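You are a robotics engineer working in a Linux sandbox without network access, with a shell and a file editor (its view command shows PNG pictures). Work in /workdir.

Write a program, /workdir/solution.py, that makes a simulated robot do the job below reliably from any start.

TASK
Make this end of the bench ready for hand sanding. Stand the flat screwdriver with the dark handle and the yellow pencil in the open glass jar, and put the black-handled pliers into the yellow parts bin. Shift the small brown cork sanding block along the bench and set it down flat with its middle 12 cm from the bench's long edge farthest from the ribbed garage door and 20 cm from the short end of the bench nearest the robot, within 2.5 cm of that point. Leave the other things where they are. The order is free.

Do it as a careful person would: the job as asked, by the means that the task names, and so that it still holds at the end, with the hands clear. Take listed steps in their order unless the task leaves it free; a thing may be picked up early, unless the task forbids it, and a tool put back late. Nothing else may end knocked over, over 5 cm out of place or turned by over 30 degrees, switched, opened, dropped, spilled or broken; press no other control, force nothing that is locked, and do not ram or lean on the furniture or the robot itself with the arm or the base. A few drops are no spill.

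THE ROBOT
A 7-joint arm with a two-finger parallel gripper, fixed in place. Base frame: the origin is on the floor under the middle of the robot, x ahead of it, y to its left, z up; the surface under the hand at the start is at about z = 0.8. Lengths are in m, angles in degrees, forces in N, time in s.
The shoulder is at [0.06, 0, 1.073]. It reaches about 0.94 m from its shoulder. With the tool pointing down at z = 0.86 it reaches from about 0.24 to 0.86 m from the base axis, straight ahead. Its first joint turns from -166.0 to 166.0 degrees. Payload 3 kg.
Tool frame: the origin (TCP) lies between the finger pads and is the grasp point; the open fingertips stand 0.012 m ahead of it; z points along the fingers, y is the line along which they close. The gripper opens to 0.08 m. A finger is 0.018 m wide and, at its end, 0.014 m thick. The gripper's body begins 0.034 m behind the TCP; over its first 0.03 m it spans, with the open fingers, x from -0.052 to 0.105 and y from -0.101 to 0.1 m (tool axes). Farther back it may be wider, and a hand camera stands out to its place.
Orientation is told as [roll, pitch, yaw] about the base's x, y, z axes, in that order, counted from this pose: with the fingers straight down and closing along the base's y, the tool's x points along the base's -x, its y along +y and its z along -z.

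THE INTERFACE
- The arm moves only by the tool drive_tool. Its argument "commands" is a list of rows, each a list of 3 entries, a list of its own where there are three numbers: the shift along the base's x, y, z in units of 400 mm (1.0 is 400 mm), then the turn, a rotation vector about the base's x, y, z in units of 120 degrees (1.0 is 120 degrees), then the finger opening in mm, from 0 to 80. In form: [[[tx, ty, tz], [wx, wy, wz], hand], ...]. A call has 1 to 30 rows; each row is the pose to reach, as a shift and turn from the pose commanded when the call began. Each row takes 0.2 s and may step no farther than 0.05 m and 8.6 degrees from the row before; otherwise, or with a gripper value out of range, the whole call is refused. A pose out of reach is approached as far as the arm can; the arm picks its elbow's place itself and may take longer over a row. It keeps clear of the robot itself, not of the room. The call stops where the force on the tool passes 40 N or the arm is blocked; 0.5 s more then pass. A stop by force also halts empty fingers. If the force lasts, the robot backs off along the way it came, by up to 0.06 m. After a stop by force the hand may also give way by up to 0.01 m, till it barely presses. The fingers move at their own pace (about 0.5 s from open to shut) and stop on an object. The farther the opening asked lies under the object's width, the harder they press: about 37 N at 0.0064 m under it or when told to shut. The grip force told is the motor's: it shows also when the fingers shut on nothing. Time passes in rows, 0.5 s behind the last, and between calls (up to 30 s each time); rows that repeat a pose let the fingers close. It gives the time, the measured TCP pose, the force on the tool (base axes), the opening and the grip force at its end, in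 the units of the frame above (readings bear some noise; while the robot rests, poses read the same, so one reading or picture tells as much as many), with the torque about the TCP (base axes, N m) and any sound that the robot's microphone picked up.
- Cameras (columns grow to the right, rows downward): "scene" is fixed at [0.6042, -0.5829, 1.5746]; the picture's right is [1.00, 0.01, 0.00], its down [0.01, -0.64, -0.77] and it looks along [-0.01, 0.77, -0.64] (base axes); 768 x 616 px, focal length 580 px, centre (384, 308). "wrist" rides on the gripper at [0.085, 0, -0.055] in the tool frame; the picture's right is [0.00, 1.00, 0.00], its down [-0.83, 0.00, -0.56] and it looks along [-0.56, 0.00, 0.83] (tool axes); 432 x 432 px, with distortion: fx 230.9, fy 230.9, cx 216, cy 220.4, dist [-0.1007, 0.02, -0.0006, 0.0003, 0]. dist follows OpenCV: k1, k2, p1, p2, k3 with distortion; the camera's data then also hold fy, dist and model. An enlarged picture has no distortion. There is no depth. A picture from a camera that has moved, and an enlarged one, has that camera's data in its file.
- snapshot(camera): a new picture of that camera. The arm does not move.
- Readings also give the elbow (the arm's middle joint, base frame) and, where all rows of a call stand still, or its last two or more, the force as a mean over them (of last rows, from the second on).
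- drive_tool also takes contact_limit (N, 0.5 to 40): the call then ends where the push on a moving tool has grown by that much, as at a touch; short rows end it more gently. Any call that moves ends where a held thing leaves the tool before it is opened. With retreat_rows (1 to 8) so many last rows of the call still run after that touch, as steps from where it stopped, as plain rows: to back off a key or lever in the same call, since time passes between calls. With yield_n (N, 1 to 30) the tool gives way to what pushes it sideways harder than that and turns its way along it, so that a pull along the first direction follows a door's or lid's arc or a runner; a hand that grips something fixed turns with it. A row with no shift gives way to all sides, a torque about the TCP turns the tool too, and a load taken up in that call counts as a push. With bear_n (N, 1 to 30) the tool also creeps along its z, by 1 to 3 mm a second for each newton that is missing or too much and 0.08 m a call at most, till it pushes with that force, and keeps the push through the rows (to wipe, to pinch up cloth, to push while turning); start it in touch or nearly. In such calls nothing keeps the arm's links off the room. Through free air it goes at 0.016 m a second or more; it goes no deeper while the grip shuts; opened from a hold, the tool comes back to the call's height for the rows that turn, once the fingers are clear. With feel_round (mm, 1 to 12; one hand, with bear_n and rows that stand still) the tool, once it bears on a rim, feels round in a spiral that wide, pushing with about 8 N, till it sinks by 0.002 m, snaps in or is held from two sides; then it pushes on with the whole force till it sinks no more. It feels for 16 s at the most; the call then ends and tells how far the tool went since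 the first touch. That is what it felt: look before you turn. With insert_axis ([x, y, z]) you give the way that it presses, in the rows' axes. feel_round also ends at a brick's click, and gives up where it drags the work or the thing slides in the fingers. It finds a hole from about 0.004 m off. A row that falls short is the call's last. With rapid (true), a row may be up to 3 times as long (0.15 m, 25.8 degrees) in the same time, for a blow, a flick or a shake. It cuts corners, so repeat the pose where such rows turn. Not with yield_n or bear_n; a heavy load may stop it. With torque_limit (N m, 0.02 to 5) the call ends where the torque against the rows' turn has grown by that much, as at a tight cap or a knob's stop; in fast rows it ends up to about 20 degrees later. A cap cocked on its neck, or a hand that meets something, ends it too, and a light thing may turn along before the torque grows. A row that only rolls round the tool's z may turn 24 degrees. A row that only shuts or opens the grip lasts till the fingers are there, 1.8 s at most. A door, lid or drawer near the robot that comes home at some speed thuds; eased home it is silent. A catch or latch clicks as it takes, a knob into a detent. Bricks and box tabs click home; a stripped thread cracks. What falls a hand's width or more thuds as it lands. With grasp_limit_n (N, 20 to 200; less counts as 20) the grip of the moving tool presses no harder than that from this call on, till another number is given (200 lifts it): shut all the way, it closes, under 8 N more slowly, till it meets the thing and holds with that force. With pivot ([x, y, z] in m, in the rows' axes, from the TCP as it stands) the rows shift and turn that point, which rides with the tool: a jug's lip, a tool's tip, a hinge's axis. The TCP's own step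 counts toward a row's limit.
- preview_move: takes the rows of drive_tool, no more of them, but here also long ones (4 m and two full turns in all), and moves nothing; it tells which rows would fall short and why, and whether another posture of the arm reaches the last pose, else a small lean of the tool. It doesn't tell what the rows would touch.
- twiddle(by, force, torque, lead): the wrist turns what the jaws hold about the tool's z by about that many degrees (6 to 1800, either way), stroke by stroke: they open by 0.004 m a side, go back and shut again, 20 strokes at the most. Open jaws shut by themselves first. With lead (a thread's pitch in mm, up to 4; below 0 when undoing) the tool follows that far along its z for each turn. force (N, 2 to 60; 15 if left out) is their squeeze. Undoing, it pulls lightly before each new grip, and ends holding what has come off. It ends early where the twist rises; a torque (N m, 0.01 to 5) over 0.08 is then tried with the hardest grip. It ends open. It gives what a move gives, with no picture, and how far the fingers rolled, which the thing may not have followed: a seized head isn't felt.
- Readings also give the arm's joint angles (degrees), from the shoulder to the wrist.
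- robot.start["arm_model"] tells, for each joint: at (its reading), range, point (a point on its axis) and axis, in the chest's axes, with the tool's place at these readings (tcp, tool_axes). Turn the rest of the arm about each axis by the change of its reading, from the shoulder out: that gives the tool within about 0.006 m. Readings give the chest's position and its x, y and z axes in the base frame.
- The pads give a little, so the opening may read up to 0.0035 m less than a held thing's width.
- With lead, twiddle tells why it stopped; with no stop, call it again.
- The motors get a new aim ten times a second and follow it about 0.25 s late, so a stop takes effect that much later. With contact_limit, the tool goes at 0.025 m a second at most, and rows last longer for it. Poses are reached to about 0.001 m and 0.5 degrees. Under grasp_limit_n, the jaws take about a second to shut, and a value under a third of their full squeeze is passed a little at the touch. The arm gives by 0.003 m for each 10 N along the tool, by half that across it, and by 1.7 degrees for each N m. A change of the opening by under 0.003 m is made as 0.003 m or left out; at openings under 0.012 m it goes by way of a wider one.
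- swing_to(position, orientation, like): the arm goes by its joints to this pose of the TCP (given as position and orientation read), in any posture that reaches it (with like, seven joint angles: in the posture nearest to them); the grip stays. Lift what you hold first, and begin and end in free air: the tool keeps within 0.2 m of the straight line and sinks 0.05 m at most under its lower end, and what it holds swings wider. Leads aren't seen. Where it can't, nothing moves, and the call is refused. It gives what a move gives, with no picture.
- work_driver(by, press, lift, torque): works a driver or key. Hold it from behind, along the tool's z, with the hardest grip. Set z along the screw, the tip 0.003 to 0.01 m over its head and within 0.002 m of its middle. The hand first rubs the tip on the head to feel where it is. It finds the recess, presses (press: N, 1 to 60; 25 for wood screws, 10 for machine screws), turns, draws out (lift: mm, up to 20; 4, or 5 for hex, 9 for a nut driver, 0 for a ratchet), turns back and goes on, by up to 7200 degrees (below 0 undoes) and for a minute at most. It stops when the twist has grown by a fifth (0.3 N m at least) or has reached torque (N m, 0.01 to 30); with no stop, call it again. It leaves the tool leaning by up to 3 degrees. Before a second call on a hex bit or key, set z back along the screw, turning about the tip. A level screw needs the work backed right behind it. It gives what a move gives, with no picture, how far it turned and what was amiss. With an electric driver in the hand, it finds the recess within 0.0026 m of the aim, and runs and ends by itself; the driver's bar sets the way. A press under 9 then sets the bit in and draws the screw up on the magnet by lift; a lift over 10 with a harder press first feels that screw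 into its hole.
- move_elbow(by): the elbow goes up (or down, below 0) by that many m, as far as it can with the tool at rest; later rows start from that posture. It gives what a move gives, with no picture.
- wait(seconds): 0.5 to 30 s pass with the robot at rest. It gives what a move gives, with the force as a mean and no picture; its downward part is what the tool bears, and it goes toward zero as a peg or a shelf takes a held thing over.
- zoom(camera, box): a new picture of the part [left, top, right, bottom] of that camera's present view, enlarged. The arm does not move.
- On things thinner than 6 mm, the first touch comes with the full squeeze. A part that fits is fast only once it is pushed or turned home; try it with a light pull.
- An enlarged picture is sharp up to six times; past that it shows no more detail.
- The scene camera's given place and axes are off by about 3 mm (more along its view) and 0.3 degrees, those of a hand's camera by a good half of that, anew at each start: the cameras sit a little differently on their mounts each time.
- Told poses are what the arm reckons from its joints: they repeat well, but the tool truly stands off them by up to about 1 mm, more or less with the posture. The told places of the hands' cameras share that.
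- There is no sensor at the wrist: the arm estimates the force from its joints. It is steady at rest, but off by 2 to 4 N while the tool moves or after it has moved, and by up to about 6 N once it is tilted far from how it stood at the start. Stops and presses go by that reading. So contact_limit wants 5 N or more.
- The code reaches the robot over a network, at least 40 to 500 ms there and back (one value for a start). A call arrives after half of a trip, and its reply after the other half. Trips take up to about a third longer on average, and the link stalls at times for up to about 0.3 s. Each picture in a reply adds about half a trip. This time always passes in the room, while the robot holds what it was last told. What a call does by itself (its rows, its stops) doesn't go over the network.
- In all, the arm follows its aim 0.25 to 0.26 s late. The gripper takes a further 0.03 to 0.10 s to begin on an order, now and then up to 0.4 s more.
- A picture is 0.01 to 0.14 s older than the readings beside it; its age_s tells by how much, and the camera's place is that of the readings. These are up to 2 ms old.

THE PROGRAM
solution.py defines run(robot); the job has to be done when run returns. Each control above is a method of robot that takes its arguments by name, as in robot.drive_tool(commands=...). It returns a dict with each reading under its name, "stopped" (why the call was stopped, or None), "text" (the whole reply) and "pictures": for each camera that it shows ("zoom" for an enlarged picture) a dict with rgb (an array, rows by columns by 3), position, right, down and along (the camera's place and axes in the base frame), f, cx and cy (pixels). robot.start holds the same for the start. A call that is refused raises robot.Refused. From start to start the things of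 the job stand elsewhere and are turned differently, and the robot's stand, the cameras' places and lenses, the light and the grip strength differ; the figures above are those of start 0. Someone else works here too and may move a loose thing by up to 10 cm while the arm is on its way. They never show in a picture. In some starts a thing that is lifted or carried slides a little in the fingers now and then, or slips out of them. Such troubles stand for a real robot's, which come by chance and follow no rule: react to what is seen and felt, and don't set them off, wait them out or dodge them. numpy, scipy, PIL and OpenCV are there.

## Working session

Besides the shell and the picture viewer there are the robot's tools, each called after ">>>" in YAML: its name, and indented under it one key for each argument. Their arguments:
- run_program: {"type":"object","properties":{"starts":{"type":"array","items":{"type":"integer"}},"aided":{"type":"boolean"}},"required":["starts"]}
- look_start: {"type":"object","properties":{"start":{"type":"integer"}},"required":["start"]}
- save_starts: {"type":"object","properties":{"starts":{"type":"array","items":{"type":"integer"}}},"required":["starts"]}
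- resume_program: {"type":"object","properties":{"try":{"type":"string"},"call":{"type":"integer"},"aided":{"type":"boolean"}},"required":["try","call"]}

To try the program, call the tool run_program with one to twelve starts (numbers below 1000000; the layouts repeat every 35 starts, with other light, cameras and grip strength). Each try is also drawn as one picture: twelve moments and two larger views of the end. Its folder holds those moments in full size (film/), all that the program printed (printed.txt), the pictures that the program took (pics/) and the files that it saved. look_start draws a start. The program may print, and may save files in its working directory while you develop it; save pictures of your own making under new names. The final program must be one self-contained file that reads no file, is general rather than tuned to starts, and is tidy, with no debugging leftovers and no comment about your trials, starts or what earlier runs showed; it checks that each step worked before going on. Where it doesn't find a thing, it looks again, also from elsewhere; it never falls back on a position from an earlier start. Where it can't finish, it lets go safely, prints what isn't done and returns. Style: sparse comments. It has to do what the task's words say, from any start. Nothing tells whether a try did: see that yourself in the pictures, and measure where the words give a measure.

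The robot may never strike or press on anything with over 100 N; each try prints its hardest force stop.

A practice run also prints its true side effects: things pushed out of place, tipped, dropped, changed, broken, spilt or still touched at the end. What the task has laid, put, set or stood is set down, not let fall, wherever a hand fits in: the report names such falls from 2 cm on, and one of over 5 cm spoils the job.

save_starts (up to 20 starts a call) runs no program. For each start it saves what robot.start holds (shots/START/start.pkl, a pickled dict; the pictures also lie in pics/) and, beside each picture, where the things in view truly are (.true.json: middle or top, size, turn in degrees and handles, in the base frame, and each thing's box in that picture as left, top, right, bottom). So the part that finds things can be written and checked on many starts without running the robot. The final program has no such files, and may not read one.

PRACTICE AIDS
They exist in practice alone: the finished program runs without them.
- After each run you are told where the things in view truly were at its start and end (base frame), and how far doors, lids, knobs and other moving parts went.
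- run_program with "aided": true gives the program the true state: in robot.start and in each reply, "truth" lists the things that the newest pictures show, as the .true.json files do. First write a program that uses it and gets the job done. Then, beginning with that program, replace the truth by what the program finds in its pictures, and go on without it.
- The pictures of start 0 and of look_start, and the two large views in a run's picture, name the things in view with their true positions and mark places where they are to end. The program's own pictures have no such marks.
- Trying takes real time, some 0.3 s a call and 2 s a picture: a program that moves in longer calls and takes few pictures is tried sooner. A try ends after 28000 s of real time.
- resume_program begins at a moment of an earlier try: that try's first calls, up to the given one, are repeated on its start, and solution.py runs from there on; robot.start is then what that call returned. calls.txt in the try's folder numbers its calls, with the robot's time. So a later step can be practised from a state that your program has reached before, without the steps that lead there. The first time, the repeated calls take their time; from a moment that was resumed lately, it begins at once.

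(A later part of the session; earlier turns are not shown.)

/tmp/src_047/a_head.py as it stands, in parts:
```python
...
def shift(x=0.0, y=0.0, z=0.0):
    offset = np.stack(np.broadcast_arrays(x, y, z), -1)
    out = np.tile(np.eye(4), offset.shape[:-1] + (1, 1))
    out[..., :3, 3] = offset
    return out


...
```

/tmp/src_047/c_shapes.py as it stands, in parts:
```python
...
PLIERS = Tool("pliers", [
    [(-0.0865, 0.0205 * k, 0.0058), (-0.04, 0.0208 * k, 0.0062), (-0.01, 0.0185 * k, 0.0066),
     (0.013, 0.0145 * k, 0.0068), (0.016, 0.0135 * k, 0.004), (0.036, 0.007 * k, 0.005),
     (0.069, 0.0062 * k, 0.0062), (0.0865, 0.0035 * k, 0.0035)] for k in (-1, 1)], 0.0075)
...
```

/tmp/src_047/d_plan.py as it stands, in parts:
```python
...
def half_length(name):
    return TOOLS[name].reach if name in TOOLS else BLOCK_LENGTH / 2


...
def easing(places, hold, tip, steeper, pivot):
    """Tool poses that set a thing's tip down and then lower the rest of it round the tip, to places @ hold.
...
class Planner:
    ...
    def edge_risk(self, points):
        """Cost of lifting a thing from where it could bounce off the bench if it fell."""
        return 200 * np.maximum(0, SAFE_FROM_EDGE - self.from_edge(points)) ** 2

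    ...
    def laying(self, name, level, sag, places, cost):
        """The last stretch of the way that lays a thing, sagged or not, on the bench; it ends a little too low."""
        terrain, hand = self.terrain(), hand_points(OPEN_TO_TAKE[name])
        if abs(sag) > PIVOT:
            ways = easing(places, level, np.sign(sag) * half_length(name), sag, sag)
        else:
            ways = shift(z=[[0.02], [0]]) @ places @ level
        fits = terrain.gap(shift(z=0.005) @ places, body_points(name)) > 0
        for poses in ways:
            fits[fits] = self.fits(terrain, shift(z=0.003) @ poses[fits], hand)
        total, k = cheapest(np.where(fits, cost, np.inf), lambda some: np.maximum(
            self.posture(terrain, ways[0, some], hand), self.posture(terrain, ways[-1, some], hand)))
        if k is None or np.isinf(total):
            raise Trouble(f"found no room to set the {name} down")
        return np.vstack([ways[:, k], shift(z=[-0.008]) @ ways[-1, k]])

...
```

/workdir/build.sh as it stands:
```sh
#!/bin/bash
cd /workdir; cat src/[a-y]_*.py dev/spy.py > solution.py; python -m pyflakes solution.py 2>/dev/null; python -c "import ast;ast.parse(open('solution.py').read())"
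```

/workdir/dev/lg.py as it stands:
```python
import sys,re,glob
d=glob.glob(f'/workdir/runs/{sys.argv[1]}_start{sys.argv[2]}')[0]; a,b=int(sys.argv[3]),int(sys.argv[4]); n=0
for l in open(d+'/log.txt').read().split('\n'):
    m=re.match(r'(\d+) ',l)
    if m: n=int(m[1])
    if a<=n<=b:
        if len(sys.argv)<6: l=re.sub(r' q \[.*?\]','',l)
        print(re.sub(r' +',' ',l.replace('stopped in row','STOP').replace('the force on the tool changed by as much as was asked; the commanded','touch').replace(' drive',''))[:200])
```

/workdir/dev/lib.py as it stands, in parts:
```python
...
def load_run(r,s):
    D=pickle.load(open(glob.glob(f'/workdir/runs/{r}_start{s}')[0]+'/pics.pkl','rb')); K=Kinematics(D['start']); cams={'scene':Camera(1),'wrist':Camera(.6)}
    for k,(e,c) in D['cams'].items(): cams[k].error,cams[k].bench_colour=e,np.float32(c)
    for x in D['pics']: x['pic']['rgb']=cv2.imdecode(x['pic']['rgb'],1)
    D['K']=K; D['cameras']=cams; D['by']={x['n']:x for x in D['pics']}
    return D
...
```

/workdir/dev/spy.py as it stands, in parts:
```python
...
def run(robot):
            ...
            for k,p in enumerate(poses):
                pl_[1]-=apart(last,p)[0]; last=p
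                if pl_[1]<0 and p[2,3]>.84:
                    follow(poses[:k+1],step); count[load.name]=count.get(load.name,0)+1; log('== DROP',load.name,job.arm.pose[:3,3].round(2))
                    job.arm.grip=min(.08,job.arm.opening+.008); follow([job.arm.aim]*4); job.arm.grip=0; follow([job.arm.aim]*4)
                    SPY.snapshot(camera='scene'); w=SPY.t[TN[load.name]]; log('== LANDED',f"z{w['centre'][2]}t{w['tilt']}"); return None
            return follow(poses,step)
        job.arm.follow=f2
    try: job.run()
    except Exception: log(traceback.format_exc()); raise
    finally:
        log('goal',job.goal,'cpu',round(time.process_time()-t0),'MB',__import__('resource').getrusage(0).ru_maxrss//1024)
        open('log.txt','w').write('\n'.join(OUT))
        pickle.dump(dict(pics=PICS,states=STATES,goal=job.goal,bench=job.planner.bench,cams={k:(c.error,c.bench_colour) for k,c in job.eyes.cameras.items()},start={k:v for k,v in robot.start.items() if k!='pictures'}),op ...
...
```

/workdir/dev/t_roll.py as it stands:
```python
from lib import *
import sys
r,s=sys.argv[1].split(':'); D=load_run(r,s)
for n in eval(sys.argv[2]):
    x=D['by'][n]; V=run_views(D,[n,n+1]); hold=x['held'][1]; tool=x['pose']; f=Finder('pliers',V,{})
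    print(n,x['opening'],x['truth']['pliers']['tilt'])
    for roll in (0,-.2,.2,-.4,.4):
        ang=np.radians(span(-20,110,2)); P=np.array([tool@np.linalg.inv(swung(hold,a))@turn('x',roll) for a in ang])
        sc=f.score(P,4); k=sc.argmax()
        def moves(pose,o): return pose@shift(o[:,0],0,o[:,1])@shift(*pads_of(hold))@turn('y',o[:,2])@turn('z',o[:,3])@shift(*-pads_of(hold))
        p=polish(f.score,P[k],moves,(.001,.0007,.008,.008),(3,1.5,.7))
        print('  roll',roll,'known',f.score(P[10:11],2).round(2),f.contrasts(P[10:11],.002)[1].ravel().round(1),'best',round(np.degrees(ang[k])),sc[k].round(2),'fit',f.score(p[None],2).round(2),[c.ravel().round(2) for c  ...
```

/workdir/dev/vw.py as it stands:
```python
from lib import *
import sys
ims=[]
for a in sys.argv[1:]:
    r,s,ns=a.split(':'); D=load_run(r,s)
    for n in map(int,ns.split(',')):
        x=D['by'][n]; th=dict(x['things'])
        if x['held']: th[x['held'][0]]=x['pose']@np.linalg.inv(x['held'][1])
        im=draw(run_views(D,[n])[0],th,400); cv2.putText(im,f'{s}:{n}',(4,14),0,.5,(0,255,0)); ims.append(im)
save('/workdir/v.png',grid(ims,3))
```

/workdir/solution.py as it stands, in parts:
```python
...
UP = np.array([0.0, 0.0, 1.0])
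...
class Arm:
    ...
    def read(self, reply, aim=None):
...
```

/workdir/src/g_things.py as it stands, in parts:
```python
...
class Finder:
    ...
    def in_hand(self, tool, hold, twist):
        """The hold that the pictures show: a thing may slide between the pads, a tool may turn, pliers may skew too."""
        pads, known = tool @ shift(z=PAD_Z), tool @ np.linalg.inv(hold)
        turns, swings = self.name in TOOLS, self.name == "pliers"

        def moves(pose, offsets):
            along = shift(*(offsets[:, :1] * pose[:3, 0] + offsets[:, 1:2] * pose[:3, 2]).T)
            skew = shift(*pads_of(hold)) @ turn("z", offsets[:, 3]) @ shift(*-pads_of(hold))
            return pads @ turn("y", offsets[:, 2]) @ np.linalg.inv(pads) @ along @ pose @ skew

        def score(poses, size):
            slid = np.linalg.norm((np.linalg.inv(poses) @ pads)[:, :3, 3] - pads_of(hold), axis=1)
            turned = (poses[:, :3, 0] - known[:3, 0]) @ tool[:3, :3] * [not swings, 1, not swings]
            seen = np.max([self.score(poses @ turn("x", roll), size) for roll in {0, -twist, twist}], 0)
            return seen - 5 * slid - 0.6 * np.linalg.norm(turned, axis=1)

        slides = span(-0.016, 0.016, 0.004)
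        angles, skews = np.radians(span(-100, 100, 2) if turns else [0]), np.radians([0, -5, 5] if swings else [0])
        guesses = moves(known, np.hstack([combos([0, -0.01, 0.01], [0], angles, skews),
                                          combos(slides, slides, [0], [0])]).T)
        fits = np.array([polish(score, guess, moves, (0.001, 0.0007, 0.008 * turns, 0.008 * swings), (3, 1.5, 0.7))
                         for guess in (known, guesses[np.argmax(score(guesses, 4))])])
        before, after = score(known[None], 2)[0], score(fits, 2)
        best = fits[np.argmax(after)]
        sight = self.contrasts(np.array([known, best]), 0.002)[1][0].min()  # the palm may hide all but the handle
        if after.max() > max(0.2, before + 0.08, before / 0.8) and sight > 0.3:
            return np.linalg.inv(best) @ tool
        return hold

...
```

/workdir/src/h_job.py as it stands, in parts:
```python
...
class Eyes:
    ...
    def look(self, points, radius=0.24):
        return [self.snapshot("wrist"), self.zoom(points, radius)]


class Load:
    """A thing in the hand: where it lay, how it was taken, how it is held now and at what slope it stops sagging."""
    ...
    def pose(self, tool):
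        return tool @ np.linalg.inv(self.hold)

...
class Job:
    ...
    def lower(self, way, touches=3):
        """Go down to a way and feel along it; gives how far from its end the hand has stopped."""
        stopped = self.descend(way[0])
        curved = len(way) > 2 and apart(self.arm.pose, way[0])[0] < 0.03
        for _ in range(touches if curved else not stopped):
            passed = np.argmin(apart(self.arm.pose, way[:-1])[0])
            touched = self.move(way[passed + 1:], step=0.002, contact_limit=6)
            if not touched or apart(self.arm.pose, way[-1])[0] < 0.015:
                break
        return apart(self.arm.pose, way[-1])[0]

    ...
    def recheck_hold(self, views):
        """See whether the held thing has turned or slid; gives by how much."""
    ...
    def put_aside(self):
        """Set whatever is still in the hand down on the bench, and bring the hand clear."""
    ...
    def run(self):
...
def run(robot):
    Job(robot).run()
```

```bash
cd /workdir/dev; python lg.py 054 179 86 260 | grep -v "   see\| see \|door" | cut -c1-130 | head -130
```

```text
86 178.5 [0.084, 0.349, 0.816] F -0.8 op 0.0757 
89 182.1 [0.084, 0.349, 0.816] F -0.5 op 0.0544 
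90 183.6 [0.084, 0.349, 0.831] F -3.6 op 0.0544 pliers t7 inhand [38. 5. 59.] 
91 188.4 [0.155, 0.42, 0.831] F -1.6 op 0.0544 pliers t6 inhand [39. 6. 58.] 
92 189.8 [0.155, 0.42, 0.85] F -3.2 op 0.0544 pliers t14 inhand [33. 6. 63.] 
93 193.0 [0.155, 0.42, 1.092] F -1.3 op 0.0 pliers t7 inhand [-148. -67. 226.] STOP 13: the held thing left the tool; the commande
94 194.5 [0.155, 0.42, 1.092] F -0.7 op 0.0 pliers t1 inhand [-159. -66. 239.] 
PRINT pliers: the pliers slipped out of the fingers
== put_aside cpu 32
== survey cpu 33
95 199.7 [0.13, 0.646, 1.206] F 0.2 op 0.0 
98 203.9 [0.137, 0.393, 1.204] F 0.0 op 0.0 
101 swing 207.6 [0.482, 0.649, 1.139] F 0.4 op 0.0 
102 208.7 [0.482, 0.649, 1.14] F 0.5 op 0.0 
105 216.1 [0.635, 0.331, 1.145] F -1.1 op 0.0 
== take pliers cpu 47
108 239.9 [0.195, 0.414, 0.994] F -0.4 op 0.0762 
111 246.7 [0.196, 0.413, 0.875] F -0.3 op 0.0762 
114 251.9 [0.195, 0.413, 0.827] F 0.5 op 0.0762 
115 254.5 [0.196, 0.414, 0.815] F 1.4 op 0.0762 STOP 9: touch pos 
116 255.4 [0.195, 0.414, 0.816] F -0.1 op 0.0762 
 MOVED pliers [0.207, 0.362, 0.808] [0.203, 0.36, 0.808] 92.0 90.0 tilt 1
119 260.1 [0.195, 0.414, 0.816] F -0.8 op 0.0238 
120 261.4 [0.195, 0.414, 0.834] F -2.2 op 0.0238 pliers t9 inhand [43. -7. 33.] 
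121 264.7 [0.195, 0.412, 1.082] F -2.1 op 0.0238 pliers t65 inhand [-8. -8. 61.] 
 hold pliers [46. -0. 26.] -160 -> [-4. 0. 60.] -92
== lay cpu 56
124 266.9 [0.195, 0.413, 1.101] F -2.7 op 0.0238 pliers t65 inhand [-8. -8. 62.] 
125 267.8 [0.195, 0.413, 1.12] F -3.7 op 0.0238 pliers t65 inhand [-8. -8. 62.] 
126 273.0 [0.279, 0.534, 1.12] F -2.1 op 0.0238 pliers t65 inhand [-9. -8. 62.] 
 hold pliers [-4. 0. 60.] -92 -> [-9. 0. 64.] -93
129 274.9 [0.279, 0.534, 1.125] F -3.2 op 0.0238 pliers t65 inhand [-9. -8. 62.] 
130 276.0 [0.277, 0.532, 1.125] F -2.8 op 0.0238 pliers t65 inhand [-9. -8. 62.] 
131 283.5 [0.277, 0.532, 0.961] F -1.8 op 0.0238 pliers t66 inhand [-9. -8. 62.] 
132 289.9 [0.242, 0.503, 0.937] F 1.2 op 0.0238 pliers t62 inhand [-5. -7. 61.] STOP 29: touch po 
133 291.5 [0.243, 0.503, 0.937] F 3.1 op 0.0238 pliers t63 inhand [-5. -7. 61.] 
134 293.3 [0.238, 0.5, 0.935] F -0.6 op 0.0238 pliers t61 inhand [-4. -8. 62.] STOP 6: touch pos 
135 294.8 [0.238, 0.5, 0.935] F -0.9 op 0.0238 pliers t61 inhand [-4. -8. 61.] 
136 296.3 [0.237, 0.499, 0.935] F -0.3 op 0.0238 pliers t60 inhand [-3. -8. 61.] STOP 4: touch pos 
137 297.8 [0.238, 0.499, 0.935] F 2.6 op 0.0238 pliers t60 inhand [-3. -7. 61.] 
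138 299.3 [0.236, 0.498, 0.934] F 2.2 op 0.0238 pliers t60 inhand [-2. -7. 60.] STOP 4: touch pos 
139 300.8 [0.236, 0.498, 0.934] F 5.2 op 0.0238 pliers t60 inhand [-3. -7. 60.] 
140 302.6 [0.233, 0.495, 0.931] F -0.7 op 0.0238 pliers t58 inhand [-0. -7. 61.] STOP 5: touch pos 
141 304.1 [0.233, 0.495, 0.931] F -0.8 op 0.0238 pliers t58 inhand [-0. -7. 61.] 
142 305.6 [0.231, 0.494, 0.931] F -0.6 op 0.0238 pliers t57 inhand [ 1. -7. 60.] STOP 4: touch pos 
143 307.1 [0.232, 0.495, 0.931] F 3.6 op 0.0238 pliers t58 inhand [-0. -7. 61.] 
144 308.9 [0.228, 0.491, 0.928] F -0.3 op 0.0238 pliers t56 inhand [ 2. -7. 60.] STOP 6: touch pos 
145 310.4 [0.228, 0.491, 0.928] F -0.4 op 0.0238 pliers t56 inhand [ 2. -7. 60.] 
146 311.8 [0.228, 0.491, 0.928] F -0.7 op 0.0238 pliers t55 inhand [ 1. -7. 60.] STOP 3: touch pos 
147 313.3 [0.228, 0.491, 0.928] F -1.3 op 0.0238 pliers t55 inhand [ 2. -8. 60.] 
 put pliers: cost 0 left 0.129
148 314.8 [0.227, 0.491, 0.947] F -2.1 op 0.0238 pliers t64 inhand [-6. -7. 61.] 
149 317.3 [0.227, 0.491, 1.124] F -2.9 op 0.0238 pliers t64 inhand [-7. -6. 61.] 
150 319.1 [0.277, 0.573, 1.124] F -1.9 op 0.0238 pliers t64 inhand [-8. -7. 60.] 
 hold pliers [-9. 0. 64.] -93 -> [-7. 1. 65.] -94
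153 321.2 [0.275, 0.571, 1.124] F -2.5 op 0.0238 pliers t65 inhand [-7. -7. 61.] 
154 328.6 [0.275, 0.57, 0.96] F -0.3 op 0.0238 pliers t65 inhand [-8. -6. 62.] 
155 335.3 [0.24, 0.542, 0.935] F -0.3 op 0.0238 pliers t61 inhand [-3. -6. 60.] STOP 30: touch po 
156 336.8 [0.24, 0.542, 0.935] F 2.1 op 0.0238 pliers t61 inhand [-4. -6. 60.] 
157 338.8 [0.235, 0.538, 0.931] F 9.1 op 0.0238 pliers t58 inhand [-1. -7. 60.] STOP 6: touch pos 
158 340.3 [0.235, 0.538, 0.931] F -1.3 op 0.0238 pliers t58 inhand [-1. -7. 60.] 
159 342.4 [0.23, 0.534, 0.928] F 2.4 op 0.0238 pliers t55 inhand [ 2. -7. 60.] STOP 7: touch pos 
160 343.9 [0.23, 0.534, 0.928] F 1.9 op 0.0238 pliers t55 inhand [ 2. -7. 60.] 
161 345.6 [0.227, 0.531, 0.925] F -1.2 op 0.0238 pliers t53 inhand [ 4. -7. 59.] STOP 5: touch pos 
162 347.1 [0.226, 0.531, 0.925] F -1.8 op 0.0237 pliers t54 inhand [ 4. -7. 59.] 
163 348.7 [0.225, 0.529, 0.923] F 0.7 op 0.0237 pliers t52 inhand [ 5. -7. 59.] STOP 4: touch pos 
164 350.2 [0.225, 0.53, 0.923] F 1.2 op 0.0237 pliers t52 inhand [ 5. -7. 59.] 
165 351.8 [0.224, 0.529, 0.921] F 2.2 op 0.0237 pliers t51 inhand [ 7. -7. 58.] STOP 4: touch pos 
166 353.3 [0.224, 0.529, 0.921] F 2.3 op 0.0237 pliers t51 inhand [ 6. -7. 59.] 
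167 355.0 [0.223, 0.527, 0.917] F 0.4 op 0.0237 pliers t48 inhand [ 9. -7. 58.] STOP 5: touch pos 
168 356.5 [0.224, 0.527, 0.918] F 1.6 op 0.0237 pliers t49 inhand [ 9. -7. 58.] 
169 358.1 [0.222, 0.526, 0.915] F 0.3 op 0.0237 pliers t47 inhand [10. -6. 57.] STOP 5: touch pos 
170 359.6 [0.222, 0.526, 0.916] F 2.6 op 0.0237 pliers t47 inhand [10. -6. 57.] 
 put pliers: cost 0 left 0.115
PRINT pliers: something is in the way of setting the pliers down
== put_aside cpu 58
== lay cpu 58
171 361.1 [0.222, 0.527, 0.933] F -3.1 op 0.0238 pliers t60 inhand [-2. -7. 60.] 
172 363.9 [0.222, 0.527, 1.124] F -2.7 op 0.0238 pliers t61 inhand [-4. -7. 60.] 
173 369.0 [0.188, 0.396, 1.124] F -1.8 op 0.0238 pliers t62 inhand [-4. -7. 60.] 
 hold pliers [-7. 1. 65.] -94 -> [-3. 1. 59.] -98
176 371.1 [0.188, 0.404, 1.113] F -2.8 op 0.0238 pliers t62 inhand [-4. -7. 60.] 
177 378.6 [0.189, 0.404, 0.949] F -0.6 op 0.0238 pliers t62 inhand [-5. -7. 60.] 
178 383.8 [0.194, 0.436, 0.931] F 1.4 op 0.0237 pliers t58 inhand [-0. -7. 60.] STOP 22: touch po 
179 385.2 [0.194, 0.435, 0.931] F 2.6 op 0.0237 pliers t59 inhand [-1. -7. 60.] 
180 387.5 [0.196, 0.446, 0.925] F -2.2 op 0.0237 pliers t54 inhand [ 5. -8. 59.] STOP 8: touch pos 
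181 389.0 [0.196, 0.446, 0.925] F -3.0 op 0.0237 pliers t54 inhand [ 4. -7. 59.] 
182 390.8 [0.196, 0.45, 0.922] F -0.5 op 0.0237 pliers t51 inhand [ 7. -7. 58.] STOP 5: touch pos 
183 392.3 [0.197, 0.449, 0.922] F 0.1 op 0.0237 pliers t52 inhand [ 7. -7. 58.] 
184 394.1 [0.198, 0.455, 0.918] F -1.9 op 0.0237 pliers t49 inhand [10. -7. 57.] STOP 5: touch pos 
185 395.8 [0.198, 0.455, 0.918] F -2.8 op 0.0237 pliers t49 inhand [10. -7. 57.] 
186 397.4 [0.198, 0.458, 0.916] F -0.3 op 0.0237 pliers t48 inhand [11. -7. 57.] STOP 4: touch pos 
187 398.9 [0.198, 0.458, 0.916] F 2.4 op 0.0237 pliers t48 inhand [11. -7. 57.] 
188 405.6 [0.202, 0.484, 0.866] F 0.3 op 0.0237 pliers t22 inhand [32. -7. 43.] 
189 411.9 [0.204, 0.494, 0.82] F -0.8 op 0.0237 pliers t2 inhand [43. -7. 28.] STOP 28: touch po 
190 413.3 [0.204, 0.495, 0.82] F -1.3 op 0.0237 pliers t2 inhand [43. -7. 28.] 
 put pliers: cost 0 left 0.012
191 415.2 [0.204, 0.495, 0.82] F 0.5 op 0.0758 
192 416.5 [0.204, 0.494, 0.84] F -2.2 op 0.0758 
193 419.1 [0.204, 0.494, 0.994] F -0.8 op 0.0758 
== survey cpu 59
196 423.8 [0.318, 0.683, 1.144] F -1.6 op 0.0758 
199 428.0 [0.287, 0.47, 1.145] F 0.0 op 0.0758 
202 432.7 [0.498, 0.651, 1.173] F 0.3 op 0.0758 
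205 436.2 [0.581, 0.423, 1.205] F -0.7 op 0.0758 
== take pliers cpu 73
208 460.5 [0.195, 0.457, 0.994] F -0.4 op 0.0758 
211 466.9 [0.196, 0.457, 0.875] F -1.0 op 0.0758 
214 471.7 [0.196, 0.457, 0.827] F 0.3 op 0.0758 
215 474.1 [0.196, 0.457, 0.815] F 1.8 op 0.0758 STOP 9: touch pos 
216 475.0 [0.196, 0.457, 0.816] F -0.8 op 0.0758 
219 479.5 [0.196, 0.458, 0.816] F -1.2 op 0.0478 
220 480.9 [0.196, 0.457, 0.835] F -3.4 op 0.0478 pliers t1 inhand [10. -8. 12.] 
221 483.8 [0.196, 0.457, 1.042] F -1.9 op 0.0478 pliers t1 inhand [ 9. -7. 12.] 
 hold pliers [ 9. -0. 12.] -160 -> [ 9. -0. 12.] -160
== lay cpu 82
224 490.8 [0.131, 0.376, 1.043] F -2.2 op 0.0478 pliers t1 inhand [ 9. -7. 12.] 
 hold pliers [ 9. -0. 12.] -160 -> [ 9. -0. 12.] -160
227 500.7 [0.131, 0.376, 0.836] F -2.5 op 0.0478 pliers t2 inhand [ 9. -8. 12.] 
228 504.0 [0.131, 0.376, 0.817] F -2.5 op 0.0478 pliers t1 inhand [ 9. -8. 12.] STOP 13: touch po 
229 505.5 [0.131, 0.376, 0.816] F -2.5 op 0.0478 pliers t1 inhand [ 9. -8. 12.] 
 put pliers: cost 0 left 0.008
230 507.2 [0.131, 0.376, 0.816] F -1.0 op 0.0758 
231 508.5 [0.131, 0.376, 0.836] F -0.7 op 0.0758 
232 510.8 [0.131, 0.375, 0.994] F -1.4 op 0.0758 
== take pliers cpu 82
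235 522.6 [0.069, 0.399, 1.004] F 0.1 op 0.0758 
236 524.7 [0.055, 0.404, 0.994] F 1.3 op 0.0758 
239 532.5 [0.055, 0.404, 0.875] F 1.4 op 0.0758 
242 536.2 [0.055, 0.404, 0.827] F 0.4 op 0.0758 
```

```bash
cd /workdir && python - <<'E'
def sub(f,a,b):
    s=open(f).read(); assert s.count(a)==1,(f,a,s.count(a)); open(f,'w').write(s.replace(a,b))
h='src/h_job.py'
sub(h,'''        for _ in range(touches if curved else not stopped):''','''        for touch in range(touches if curved else not stopped):''')
sub(h,"step=0.002, contact_limit=6)\n            if not touched","step=0.002, contact_limit=6 + 1.5 * touch)\n            if not touched")
sub('dev/spy.py','''    try: job.run()
''','''    if globals().get('HELD'):
        H=pickle.loads(bytes.fromhex(HELD)); job.goal=H['goal']; job.planner.bench=H['bench']; job.things.update(H['things']); job.planner.standing.update(H['standing']); job.done|=set(H['standing']); job.tours=1
        for k,(e,c) in H['cams'].items(): job.eyes.cameras[k].error,job.eyes.cameras[k].bench_colour=e,c
        job.arm.grip=0; job.load=Load('pliers',H['load']['origin'],H['load']['origin']@H['load']['taken'],H['load']['width'])
        job.recheck_hold(job.eyes.look(job.arm.pose[:3,3]-.1*UP,.2)); job.put_aside()
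    try: job.run()
''')
E
./build.sh; cd dev; python - <<'E'
from lib import *
D=load_run('053',179); S=D['states'][0]
H=dict(goal=D['goal'],bench=D['bench'],things=S['things'],standing=S['standing'],cams=D['cams'],load=S['load'])
open('/workdir/solution.py','a').write('\nHELD="%s"\n'%pickle.dumps(H).hex())
E
sed -n 88,95p ../runs/053_start179/calls.txt
```

```text
88 202.3 s drive_tool
89 207.3 s drive_tool
90 208.7 s drive_tool
91 211.9 s drive_tool
92 212.2 s snapshot
93 212.6 s zoom
94 214.3 s drive_tool
95 214.5 s snapshot
```

>>> resume_program:
  try: "053_start179"
  call: 91
  aided: true

```text
start 179: the program ran to its end; ended at 506 s after 142 calls; force stops 0; side effects: none; picture: runs/055_start179/film.png
truly, at the start (base frame, m): flat screwdriver middle [0.164, 0.569, 0.813], turned -123.0 degrees; brush jar middle [0.472, 0.743, 0.879], turned -22.0 degrees; pencil middle [0.289, 0.609, 0.804], turned -77.0 degrees; pliers middle [0.062, 0.285, 0.808], turned -103.0 degrees; parts bin middle [0.68, 0.424, 0.862], turned 174.0 degrees; sanding block middle [0.36, 0.731, 0.815], turned -90.0 degrees; bench top top [0.42, 1.44, 0.8], turned -90.0 degrees
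truly, at the end (base frame, m): flat screwdriver middle [0.473, 0.744, 0.903], turned 8.0 degrees; brush jar middle [0.472, 0.743, 0.879], turned -22.0 degrees; pencil middle [0.483, 0.757, 0.876], turned -28.0 degrees; pliers middle [0.686, 0.422, 0.812], turned -95.0 degrees; parts bin middle [0.68, 0.423, 0.862], turned 174.0 degrees; sanding block middle [0.118, 0.42, 0.815], turned 89.0 degrees; bench top top [0.42, 1.44, 0.8], turned -90.0 degrees; sheet sander switch middle [0.331, 0.337, 0.969], slid to 0.0 (shut 0.0, open 0.01); sheet sander middle [0.325, 0.33, 0.883], turned 52.0 degrees; rear paper clamp middle [0.27, 0.297, 0.819], turned to -0.0 degrees (shut 0.0, open 70.0); front paper clamp middle [0.381, 0.44, 0.819], turned to -0.0 degrees (shut 0.0, open 70.0)
truly, parts that move: sheet sander switch slides from 0 (shut) to 10 (open) mm: 0 at the start, 0 to 0 on the way, 0 at the end; front paper clamp turns from 0 (shut) to 70 (open) degrees: -0 at the start, -0 to -0 on the way, -0 at the end; rear paper clamp turns from 0 (shut) to 70 (open) degrees: -0 at the start, -0 to -0 on the way, -0 at the end
```

```bash
cd /workdir/dev; python lg.py 055 179 0 75 | grep -v "   see\| see \|door" | cut -c1-130 | head -70
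```

```text
 hold pliers [45. 0. 52.] 42 -> [45. 0. 52.] 42
== put_aside cpu 0
== lay cpu 0
4 214.6 [0.131, 0.407, 1.097] F -2.8 op 0.0507 pliers t92 inhand [-57. 4. 57.] 
 hold pliers [45. 0. 52.] 42 -> [45. 0. 52.] 42
7 222.1 [0.13, 0.407, 0.967] F 0.2 op 0.0506 pliers t91 inhand [-57. 4. 58.] STOP 9: touch pos 
8 223.6 [0.13, 0.408, 0.967] F -0.4 op 0.0506 pliers t91 inhand [-57. 4. 58.] 
 put pliers: cost 0 left 0.159
9 225.1 [0.13, 0.407, 0.985] F -3.8 op 0.0506 pliers t91 inhand [-57. 3. 57.] 
10 227.4 [0.131, 0.407, 1.135] F -3.0 op 0.0506 pliers t91 inhand [-57. 4. 57.] 
11 229.8 [0.065, 0.246, 1.135] F -3.4 op 0.0506 pliers t91 inhand [-57. 3. 57.] 
 hold pliers [-49. 0. 48.] 132 -> [-47. 2. 54.] 132
14 231.7 [0.065, 0.245, 1.138] F -3.4 op 0.0506 pliers t91 inhand [-56. 4. 57.] 
15 232.9 [0.065, 0.246, 1.138] F -3.0 op 0.0506 pliers t91 inhand [-57. 4. 57.] 
16 240.4 [0.065, 0.245, 0.971] F -1.9 op 0.0506 pliers t91 inhand [-56. 4. 57.] 
17 246.8 [0.092, 0.291, 0.967] F -0.5 op 0.0506 pliers t90 inhand [-55. 4. 59.] STOP 28: touch po 
18 248.3 [0.092, 0.291, 0.967] F 2.8 op 0.0506 pliers t90 inhand [-55. 4. 59.] 
19 249.9 [0.094, 0.295, 0.966] F 4.2 op 0.0506 pliers t88 inhand [-53. 5. 60.] STOP 4: touch pos 
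20 251.5 [0.094, 0.295, 0.966] F 7.6 op 0.0506 pliers t88 inhand [-54. 5. 60.] 
21 253.8 [0.099, 0.306, 0.964] F -3.5 op 0.0502 pliers t84 inhand [-47. 4. 63.] STOP 8: touch pos 
22 255.4 [0.099, 0.306, 0.965] F -3.6 op 0.0502 pliers t84 inhand [-47. 5. 63.] 
23 257.2 [0.103, 0.312, 0.963] F -0.2 op 0.0499 pliers t82 inhand [-45. 6. 65.] STOP 5: touch pos 
24 258.7 [0.103, 0.311, 0.963] F 6.2 op 0.0499 pliers t82 inhand [-45. 5. 65.] 
25 261.0 [0.109, 0.322, 0.961] F 1.3 op 0.0491 pliers t80 inhand [-41. 4. 65.] STOP 8: touch pos 
26 262.5 [0.108, 0.322, 0.961] F -1.9 op 0.049 pliers t80 inhand [-41. 4. 65.] 
27 264.1 [0.111, 0.326, 0.961] F 0.0 op 0.0483 pliers t80 inhand [-41. 5. 65.] STOP 5: touch pos 
28 265.7 [0.111, 0.326, 0.961] F -0.3 op 0.0483 pliers t80 inhand [-41. 5. 65.] 
29 267.4 [0.114, 0.333, 0.951] F -0.6 op 0.0 pliers t102 inhand [-117. 20. 74.] STOP 7: the held thing left the tool; the commande
30 268.9 [0.114, 0.333, 0.952] F -0.1 op 0.0 pliers t179 inhand [-121. 37. 83.] 
31 270.2 [0.114, 0.332, 0.966] F -2.4 op 0.0 
32 271.3 [0.114, 0.333, 0.996] F -2.5 op 0.0 
== survey cpu 2
33 277.2 [0.13, 0.647, 1.205] F -0.3 op 0.0 
36 281.4 [0.138, 0.394, 1.205] F -0.2 op 0.0 
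39 286.9 [0.482, 0.65, 1.14] F 0.2 op 0.0 
42 294.3 [0.635, 0.331, 1.145] F -0.9 op 0.0 
== take pliers cpu 20
45 324.6 [0.136, 0.44, 1.013] F -0.9 op 0.076 
46 325.7 [0.103, 0.447, 0.995] F -0.6 op 0.076 
49 333.1 [0.103, 0.447, 0.876] F 0.2 op 0.076 
52 337.1 [0.103, 0.447, 0.828] F 0.2 op 0.076 
53 339.7 [0.102, 0.447, 0.815] F 1.0 op 0.0758 STOP 9: touch pos 
54 340.6 [0.104, 0.447, 0.816] F -1.4 op 0.076 
57 344.5 [0.104, 0.447, 0.816] F -1.5 op 0.0544 
58 345.8 [0.103, 0.446, 0.831] F -3.2 op 0.0542 pliers t179 inhand [53. -7. 41.] 
59 348.1 [0.143, 0.447, 0.831] F -2.7 op 0.0542 pliers t179 inhand [53. -8. 41.] 
60 349.5 [0.143, 0.447, 0.85] F -3.1 op 0.0542 pliers t179 inhand [53. -7. 41.] 
61 352.7 [0.143, 0.447, 1.098] F -3.0 op 0.0544 pliers t179 inhand [54. -7. 41.] 
 hold pliers [55. 0. 42.] 30 -> [55. 1. 40.] 28
== put_in cpu 28
64 361.5 [0.663, 0.434, 1.097] F -2.5 op 0.0544 pliers t136 inhand [53. -7. 41.] 
65 362.5 [0.68, 0.434, 1.097] F -2.7 op 0.0544 pliers t135 inhand [53. -7. 41.] 
 hold pliers [55. 1. 40.] 28 -> [55. 1. 40.] 28
68 365.6 [0.68, 0.433, 0.964] F -2.2 op 0.0544 pliers t135 inhand [53. -7. 41.] 
69 367.5 [0.68, 0.433, 0.94] F -2.2 op 0.0544 pliers t135 inhand [52. -7. 41.] 
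70 373.2 [0.683, 0.46, 0.906] F -0.6 op 0.0544 pliers t144 inhand [57. -7. 33.] 
 put pliers: cost 0 left 0.001
 hold pliers [55. 1. 40.] 28 -> [55. 1. 40.] 28
73 374.9 [0.683, 0.46, 0.905] F -1.2 op 0.0544 pliers t144 inhand [57. -7. 32.] 
74 377.6 [0.683, 0.461, 0.9] F 0.6 op 0.0662 pliers t179 inhand [66. -6. 70.] 
75 379.1 [0.683, 0.461, 0.9] F 0.7 op 0.0662 
```

```bash
cd /workdir/dev; python t_roll.py 055:179 "[2,5]" | cut -c1-170; python - <<'E'
from lib import *
D=load_run('053',179); print(D['states'][0]['load']['width'])
E
```

```text
2 0.0509 92
  roll 0 known [0.01] [1.6 2.4] best 108 0.12 fit [0.07] [array([0.11, 0.02]), array([0.43, 2.4 ])] slope 74
  roll -0.2 known [0.02] [1.6 2.4] best 108 0.13 fit [0.11] [array([0.17, 0.07]), array([0.43, 2.4 ])] slope 69
  roll 0.2 known [0.] [1.6 2.4] best 90 0.25 fit [0.19] [array([0.21, 0.16]), array([0.73, 2.4 ])] slope 89
  roll -0.4 known [0.01] [1.6 2.4] best 110 0.11 fit [0.16] [array([0.22, 0.08]), array([0.32, 2.4 ])] slope 73
  roll 0.4 known [0.01] [1.7 2.4] best 90 0.25 fit [0.29] [array([0.43, 0.03]), array([0.96, 2.4 ])] slope 87
5 0.0507 92
  roll 0 known [0.02] [1.6 2.4] best 106 0.1 fit [0.09] [array([0.14, 0.  ]), array([0.43, 2.4 ])] slope 70
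  roll -0.2 known [0.02] [1.6 2.4] best 108 0.15 fit [0.1] [array([0.15, 0.02]), array([0.41, 2.4 ])] slope 72
  roll 0.2 known [0.02] [1.6 2.4] best 88 0.24 fit [0.18] [array([0.19, 0.14]), array([0.71, 2.4 ])] slope 89
  roll -0.4 known [0.03] [1.6 2.4] best 110 0.11 fit [0.09] [array([0.14, 0.01]), array([0.56, 2.4 ])] slope 71
  roll 0.4 known [0.02] [1.7 2.4] best 90 0.22 fit [0.25] [array([0.32, 0.11]), array([0.79, 2.4 ])] slope 88
0.0546
```

```bash
cd /workdir && python - <<'E'
def sub(f,a,b):
    s=open(f).read(); assert s.count(a)==1,(f,a,s.count(a)); open(f,'w').write(s.replace(a,b))
sub('src/g_things.py',"after.max() > max(0.2, before","after.max() > max(0.12 if twist else 0.2, before")
sub('src/d_plan.py','''            ways = easing(places, level, np.sign(sag) * half_length(name), sag, sag)
''','''            ways = easing(places, level, np.sign(sag) * half_length(name), sag, sag)
            cost = cost + 3 * self.edge_risk(ways[0, :, :3, 3])
''')
E
./build.sh; cd dev; python - <<'E'
from lib import *
D=load_run('053',179); S=D['states'][0]
H=dict(goal=D['goal'],bench=D['bench'],things=S['things'],standing=S['standing'],cams=D['cams'],load=S['load'])
open('/workdir/solution.py','a').write('\nHELD="%s"\n'%pickle.dumps(H).hex())
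E
```

```text
(no output)
```

>>> resume_program:
  try: "053_start179"
  call: 91
  aided: true

```text
start 179: the program ran to its end; ended at 514 s after 140 calls; force stops 0; side effects: bench pliers was dropped, not set down; pliers was let fall 5 cm into its place; picture: runs/056_start179/film.png
truly, at the start (base frame, m): flat screwdriver middle [0.164, 0.569, 0.813], turned -123.0 degrees; brush jar middle [0.472, 0.743, 0.879], turned -22.0 degrees; pencil middle [0.289, 0.609, 0.804], turned -77.0 degrees; pliers middle [0.062, 0.285, 0.808], turned -103.0 degrees; parts bin middle [0.68, 0.424, 0.862], turned 174.0 degrees; sanding block middle [0.36, 0.731, 0.815], turned -90.0 degrees; bench top top [0.42, 1.44, 0.8], turned -90.0 degrees
truly, at the end (base frame, m): flat screwdriver middle [0.473, 0.744, 0.903], turned 9.0 degrees; brush jar middle [0.472, 0.743, 0.879], turned -22.0 degrees; pencil middle [0.483, 0.757, 0.876], turned -27.0 degrees; pliers middle [0.662, 0.412, 0.812], turned 105.0 degrees; parts bin middle [0.678, 0.428, 0.862], turned 173.0 degrees; sanding block middle [0.118, 0.419, 0.815], turned 89.0 degrees; bench top top [0.42, 1.44, 0.8], turned -90.0 degrees; sheet sander switch middle [0.331, 0.337, 0.969], slid to 0.0 (shut 0.0, open 0.01); sheet sander middle [0.325, 0.33, 0.883], turned 52.0 degrees; rear paper clamp middle [0.27, 0.297, 0.819], turned to -0.0 degrees (shut 0.0, open 70.0); front paper clamp middle [0.381, 0.44, 0.819], turned to -0.0 degrees (shut 0.0, open 70.0)
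truly, parts that move: sheet sander switch slides from 0 (shut) to 10 (open) mm: 0 at the start, 0 to 0 on the way, 0 at the end; rear paper clamp turns from 0 (shut) to 70 (open) degrees: -0 at the start, -0 to -0 on the way, -0 at the end; front paper clamp turns from 0 (shut) to 70 (open) degrees: -0 at the start, -0 to -0 on the way, -0 at the end
```

```bash
cd /workdir/dev; python lg.py 056 179 0 85 | grep -v "   see\| see \|door" | cut -c1-130 | head -80
```

```text
 hold pliers [45. 0. 52.] 42 -> [-50. 0. 56.] 131
== put_aside cpu 0
== lay cpu 0
4 214.8 [0.154, 0.42, 1.112] F -3.3 op 0.0509 pliers t92 inhand [-57. 3. 56.] 
5 215.9 [0.154, 0.42, 1.143] F -4.1 op 0.0509 pliers t92 inhand [-57. 3. 56.] 
6 221.1 [0.22, 0.344, 1.143] F 0.0 op 0.0506 pliers t92 inhand [-57. 4. 56.] 
 hold pliers [-50. 0. 56.] 131 -> [-50. 0. 56.] 131
9 229.6 [0.219, 0.344, 0.976] F -1.0 op 0.0506 pliers t92 inhand [-57. 4. 57.] 
10 236.3 [0.166, 0.363, 0.968] F -1.1 op 0.0506 pliers t92 inhand [-57. 4. 56.] 
11 238.4 [0.156, 0.367, 0.967] F 0.2 op 0.0506 pliers t90 inhand [-55. 5. 59.] STOP 7: touch pos 
12 240.0 [0.156, 0.367, 0.967] F 3.3 op 0.0506 pliers t90 inhand [-56. 5. 58.] 
13 241.6 [0.152, 0.369, 0.967] F 0.3 op 0.0506 pliers t88 inhand [-54. 5. 59.] STOP 4: touch pos 
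14 243.1 [0.152, 0.369, 0.967] F -0.1 op 0.0506 pliers t88 inhand [-54. 5. 59.] 
15 244.7 [0.149, 0.371, 0.966] F 1.5 op 0.0504 pliers t87 inhand [-52. 6. 61.] STOP 4: touch pos 
16 246.2 [0.149, 0.37, 0.966] F 3.8 op 0.0504 pliers t87 inhand [-53. 6. 61.] 
17 247.7 [0.147, 0.372, 0.966] F 0.9 op 0.0502 pliers t85 inhand [-51. 7. 62.] STOP 4: touch pos 
18 249.2 [0.147, 0.372, 0.966] F -0.5 op 0.0502 pliers t85 inhand [-51. 7. 62.] 
19 251.2 [0.139, 0.375, 0.965] F 0.0 op 0.0501 pliers t82 inhand [-47. 8. 64.] STOP 6: touch pos 
20 252.7 [0.139, 0.375, 0.965] F 0.3 op 0.0501 pliers t82 inhand [-47. 8. 64.] 
21 254.7 [0.132, 0.379, 0.964] F -1.5 op 0.0499 pliers t79 inhand [-44. 9. 67.] STOP 7: touch pos 
22 256.2 [0.132, 0.379, 0.964] F -1.5 op 0.0499 pliers t79 inhand [-44. 9. 67.] 
23 258.4 [0.122, 0.383, 0.961] F -0.5 op 0.0498 pliers t76 inhand [-39. 9. 69.] STOP 7: touch pos 
24 259.9 [0.122, 0.383, 0.962] F -0.8 op 0.0496 pliers t76 inhand [-39. 9. 69.] 
25 262.2 [0.113, 0.384, 0.948] F -0.3 op 0.0 pliers t29 inhand [-117. 10. 77.] STOP 9: the held thing left the tool; the commanded
26 263.6 [0.113, 0.384, 0.948] F 0.0 op 0.0 pliers t1 inhand [-119. 7. 80.] 
27 264.9 [0.113, 0.384, 0.964] F -0.1 op 0.0 
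28 266.1 [0.113, 0.384, 0.996] F 0.1 op 0.0 
== survey cpu 1
29 270.2 [0.13, 0.647, 1.205] F 0.2 op 0.0 
32 274.5 [0.138, 0.393, 1.205] F -0.7 op 0.0 
35 279.3 [0.482, 0.649, 1.14] F -0.4 op 0.0 
38 286.7 [0.634, 0.331, 1.145] F -0.2 op 0.0 
== take pliers cpu 15
41 312.1 [0.205, 0.386, 1.049] F -1.0 op 0.0765 
42 315.3 [0.013, 0.411, 0.996] F 0.7 op 0.0765 
45 324.1 [0.013, 0.412, 0.876] F 1.9 op 0.0765 
48 330.1 [0.014, 0.412, 0.828] F 0.9 op 0.0765 
49 332.6 [0.014, 0.412, 0.815] F 2.1 op 0.0765 STOP 9: touch pos 
50 333.5 [0.014, 0.412, 0.816] F 1.5 op 0.0765 
53 338.1 [0.014, 0.412, 0.816] F 1.3 op 0.0542 
54 339.5 [0.014, 0.412, 0.831] F -2.0 op 0.0542 pliers t6 inhand [40. 9. 59.] 
55 345.2 [0.129, 0.443, 0.831] F 0.0 op 0.0542 pliers t6 inhand [40. 9. 59.] 
56 346.5 [0.129, 0.443, 0.85] F -1.7 op 0.0542 pliers t13 inhand [33. 9. 63.] 
57 349.8 [0.129, 0.442, 1.098] F -2.1 op 0.0542 pliers t54 inhand [-12. 9. 76.] 
 hold pliers [45. -0. 52.] 42 -> [-11. 4. 72.] 94
== put_in cpu 27
60 352.6 [0.129, 0.443, 1.111] F -1.8 op 0.0542 pliers t54 inhand [-12. 10. 76.] 
61 359.3 [0.395, 0.436, 1.166] F -3.2 op 0.0542 pliers t89 inhand [-12. 9. 76.] 
62 365.8 [0.661, 0.429, 1.111] F -3.6 op 0.0542 pliers t54 inhand [-13. 10. 76.] 
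 hold pliers [-11. 4. 72.] 94 -> [-12. 2. 72.] 97
65 368.2 [0.66, 0.43, 1.114] F -2.9 op 0.0542 pliers t54 inhand [-12. 9. 76.] 
66 369.5 [0.658, 0.407, 1.11] F -2.3 op 0.0542 pliers t52 inhand [-12. 9. 76.] 
67 371.9 [0.658, 0.407, 0.977] F -1.2 op 0.0542 pliers t52 inhand [-12. 10. 76.] 
68 373.8 [0.658, 0.407, 0.952] F -2.3 op 0.0542 pliers t52 inhand [-12. 9. 75.] 
69 377.1 [0.661, 0.393, 0.938] F -2.1 op 0.0542 pliers t51 inhand [-1. 9. 76.] STOP 13: touch po 
70 378.6 [0.66, 0.394, 0.938] F -0.3 op 0.0542 pliers t52 inhand [-1. 8. 76.] 
 MOVED parts bin [0.68, 0.424, 0.863] [0.679, 0.427, 0.863] 174.0 174.0 tilt 0
71 382.6 [0.663, 0.373, 0.916] F -0.4 op 0.0542 pliers t40 inhand [31. 7. 66.] 
 put pliers: cost 0 left 0.001
 hold pliers [-12. 2. 72.] 97 -> [29. 1. 68.] 63
74 384.3 [0.663, 0.374, 0.916] F -0.2 op 0.0542 pliers t40 inhand [32. 7. 65.] 
75 387.0 [0.662, 0.376, 0.91] F -0.5 op 0.0662 pliers t1 inhand [ 14. 8. 104.] 
76 388.5 [0.662, 0.376, 0.91] F -0.5 op 0.0662 
77 389.8 [0.662, 0.376, 0.928] F -0.3 op 0.0662 
78 391.3 [0.662, 0.375, 0.996] F -1.2 op 0.0662 
== confirm pliers cpu 30
 dark share 4.43
== take screwdriver cpu 30
81 399.2 [0.423, 0.511, 1.008] F -2.1 op 0.0502 
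82 404.3 [0.204, 0.635, 0.995] F -0.8 op 0.0502 
85 411.4 [0.207, 0.632, 0.876] F -0.5 op 0.0502 
```

```bash
cd /workdir/dev; python - <<'E'
from lib import *
D=load_run('056',179)
for n in (63,64,72,73,79):
    x=D['by'][n]; t=x['truth']['pliers']; print(n,t)
    if x['held']:
        P=x['pose']@np.linalg.inv(x['held'][1]); B=np.linalg.inv(x['things']['bin'])
        print('   est centre',P[:3,3].round(3),'nose',(P@shift(PLIERS.reach))[:3,3].round(3),'in bin',(B@P@shift(PLIERS.reach))[:3,3].round(3),'slope',np.degrees(np.arcsin(-P[2,0])).round(),'roll',np.degrees(np.arcsin(P[2,1])).round(), 'tool',(B@x['pose']).round(2)[:3].tolist())
E
python vw.py 056:179:72,73
```

```text
63 {'name': 'pliers', 'centre': [0.66, 0.472, 1.046], 'size': [0.173, 0.04, 0.016], 'yaw': 101.0, 'tilt': 54, 'foot_top_z': [0.971, 1.121], 'handles': [[0.657, 0.447, 1.079]]}
   est centre [0.655 0.469 1.051] nose [0.647 0.522 0.983] in bin [0.096 0.044 0.183] slope 52.0 roll 0.0 tool [[0.72, 0.29, 0.64, 0.01], [0.19, -0.96, 0.23, 0.02], [0.67, -0.04, -0.74, 0.31]]
64 {'name': 'pliers', 'centre': [0.659, 0.472, 1.046], 'size': [0.173, 0.04, 0.016], 'yaw': 101.0, 'tilt': 54, 'foot_top_z': [0.971, 1.121], 'handles': [[0.657, 0.447, 1.079]]}
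   est centre [0.655 0.469 1.051] nose [0.647 0.522 0.983] in bin [0.096 0.044 0.183] slope 52.0 roll 0.0 tool [[0.72, 0.29, 0.64, 0.01], [0.19, -0.96, 0.23, 0.02], [0.67, -0.04, -0.74, 0.31]]
72 {'name': 'pliers', 'centre': [0.661, 0.423, 0.863], 'size': [0.173, 0.04, 0.016], 'yaw': 100.0, 'tilt': 40, 'foot_top_z': [0.802, 0.924], 'handles': [[0.659, 0.391, 0.889]]}
   est centre [0.661 0.384 0.844] nose [0.659 0.4   0.759] in bin [-0.025  0.018 -0.041] slope 79.0 roll 0.0 tool [[0.92, 0.26, 0.29, -0.05], [0.24, -0.97, 0.1, 0.01], [0.3, -0.02, -0.95, 0.12]]
73 {'name': 'pliers', 'centre': [0.661, 0.423, 0.863], 'size': [0.173, 0.04, 0.016], 'yaw': 100.0, 'tilt': 40, 'foot_top_z': [0.802, 0.924], 'handles': [[0.659, 0.391, 0.889]]}
   est centre [0.661 0.384 0.844] nose [0.659 0.4   0.759] in bin [-0.025  0.018 -0.041] slope 79.0 roll 0.0 tool [[0.92, 0.26, 0.29, -0.05], [0.24, -0.97, 0.1, 0.01], [0.3, -0.02, -0.95, 0.12]]
79 {'name': 'pliers', 'centre': [0.662, 0.412, 0.812], 'size': [0.173, 0.04, 0.016], 'yaw': 105.0, 'tilt': 1, 'foot_top_z': [0.802, 0.821], 'handles': [[0.665, 0.371, 0.811]]}
```

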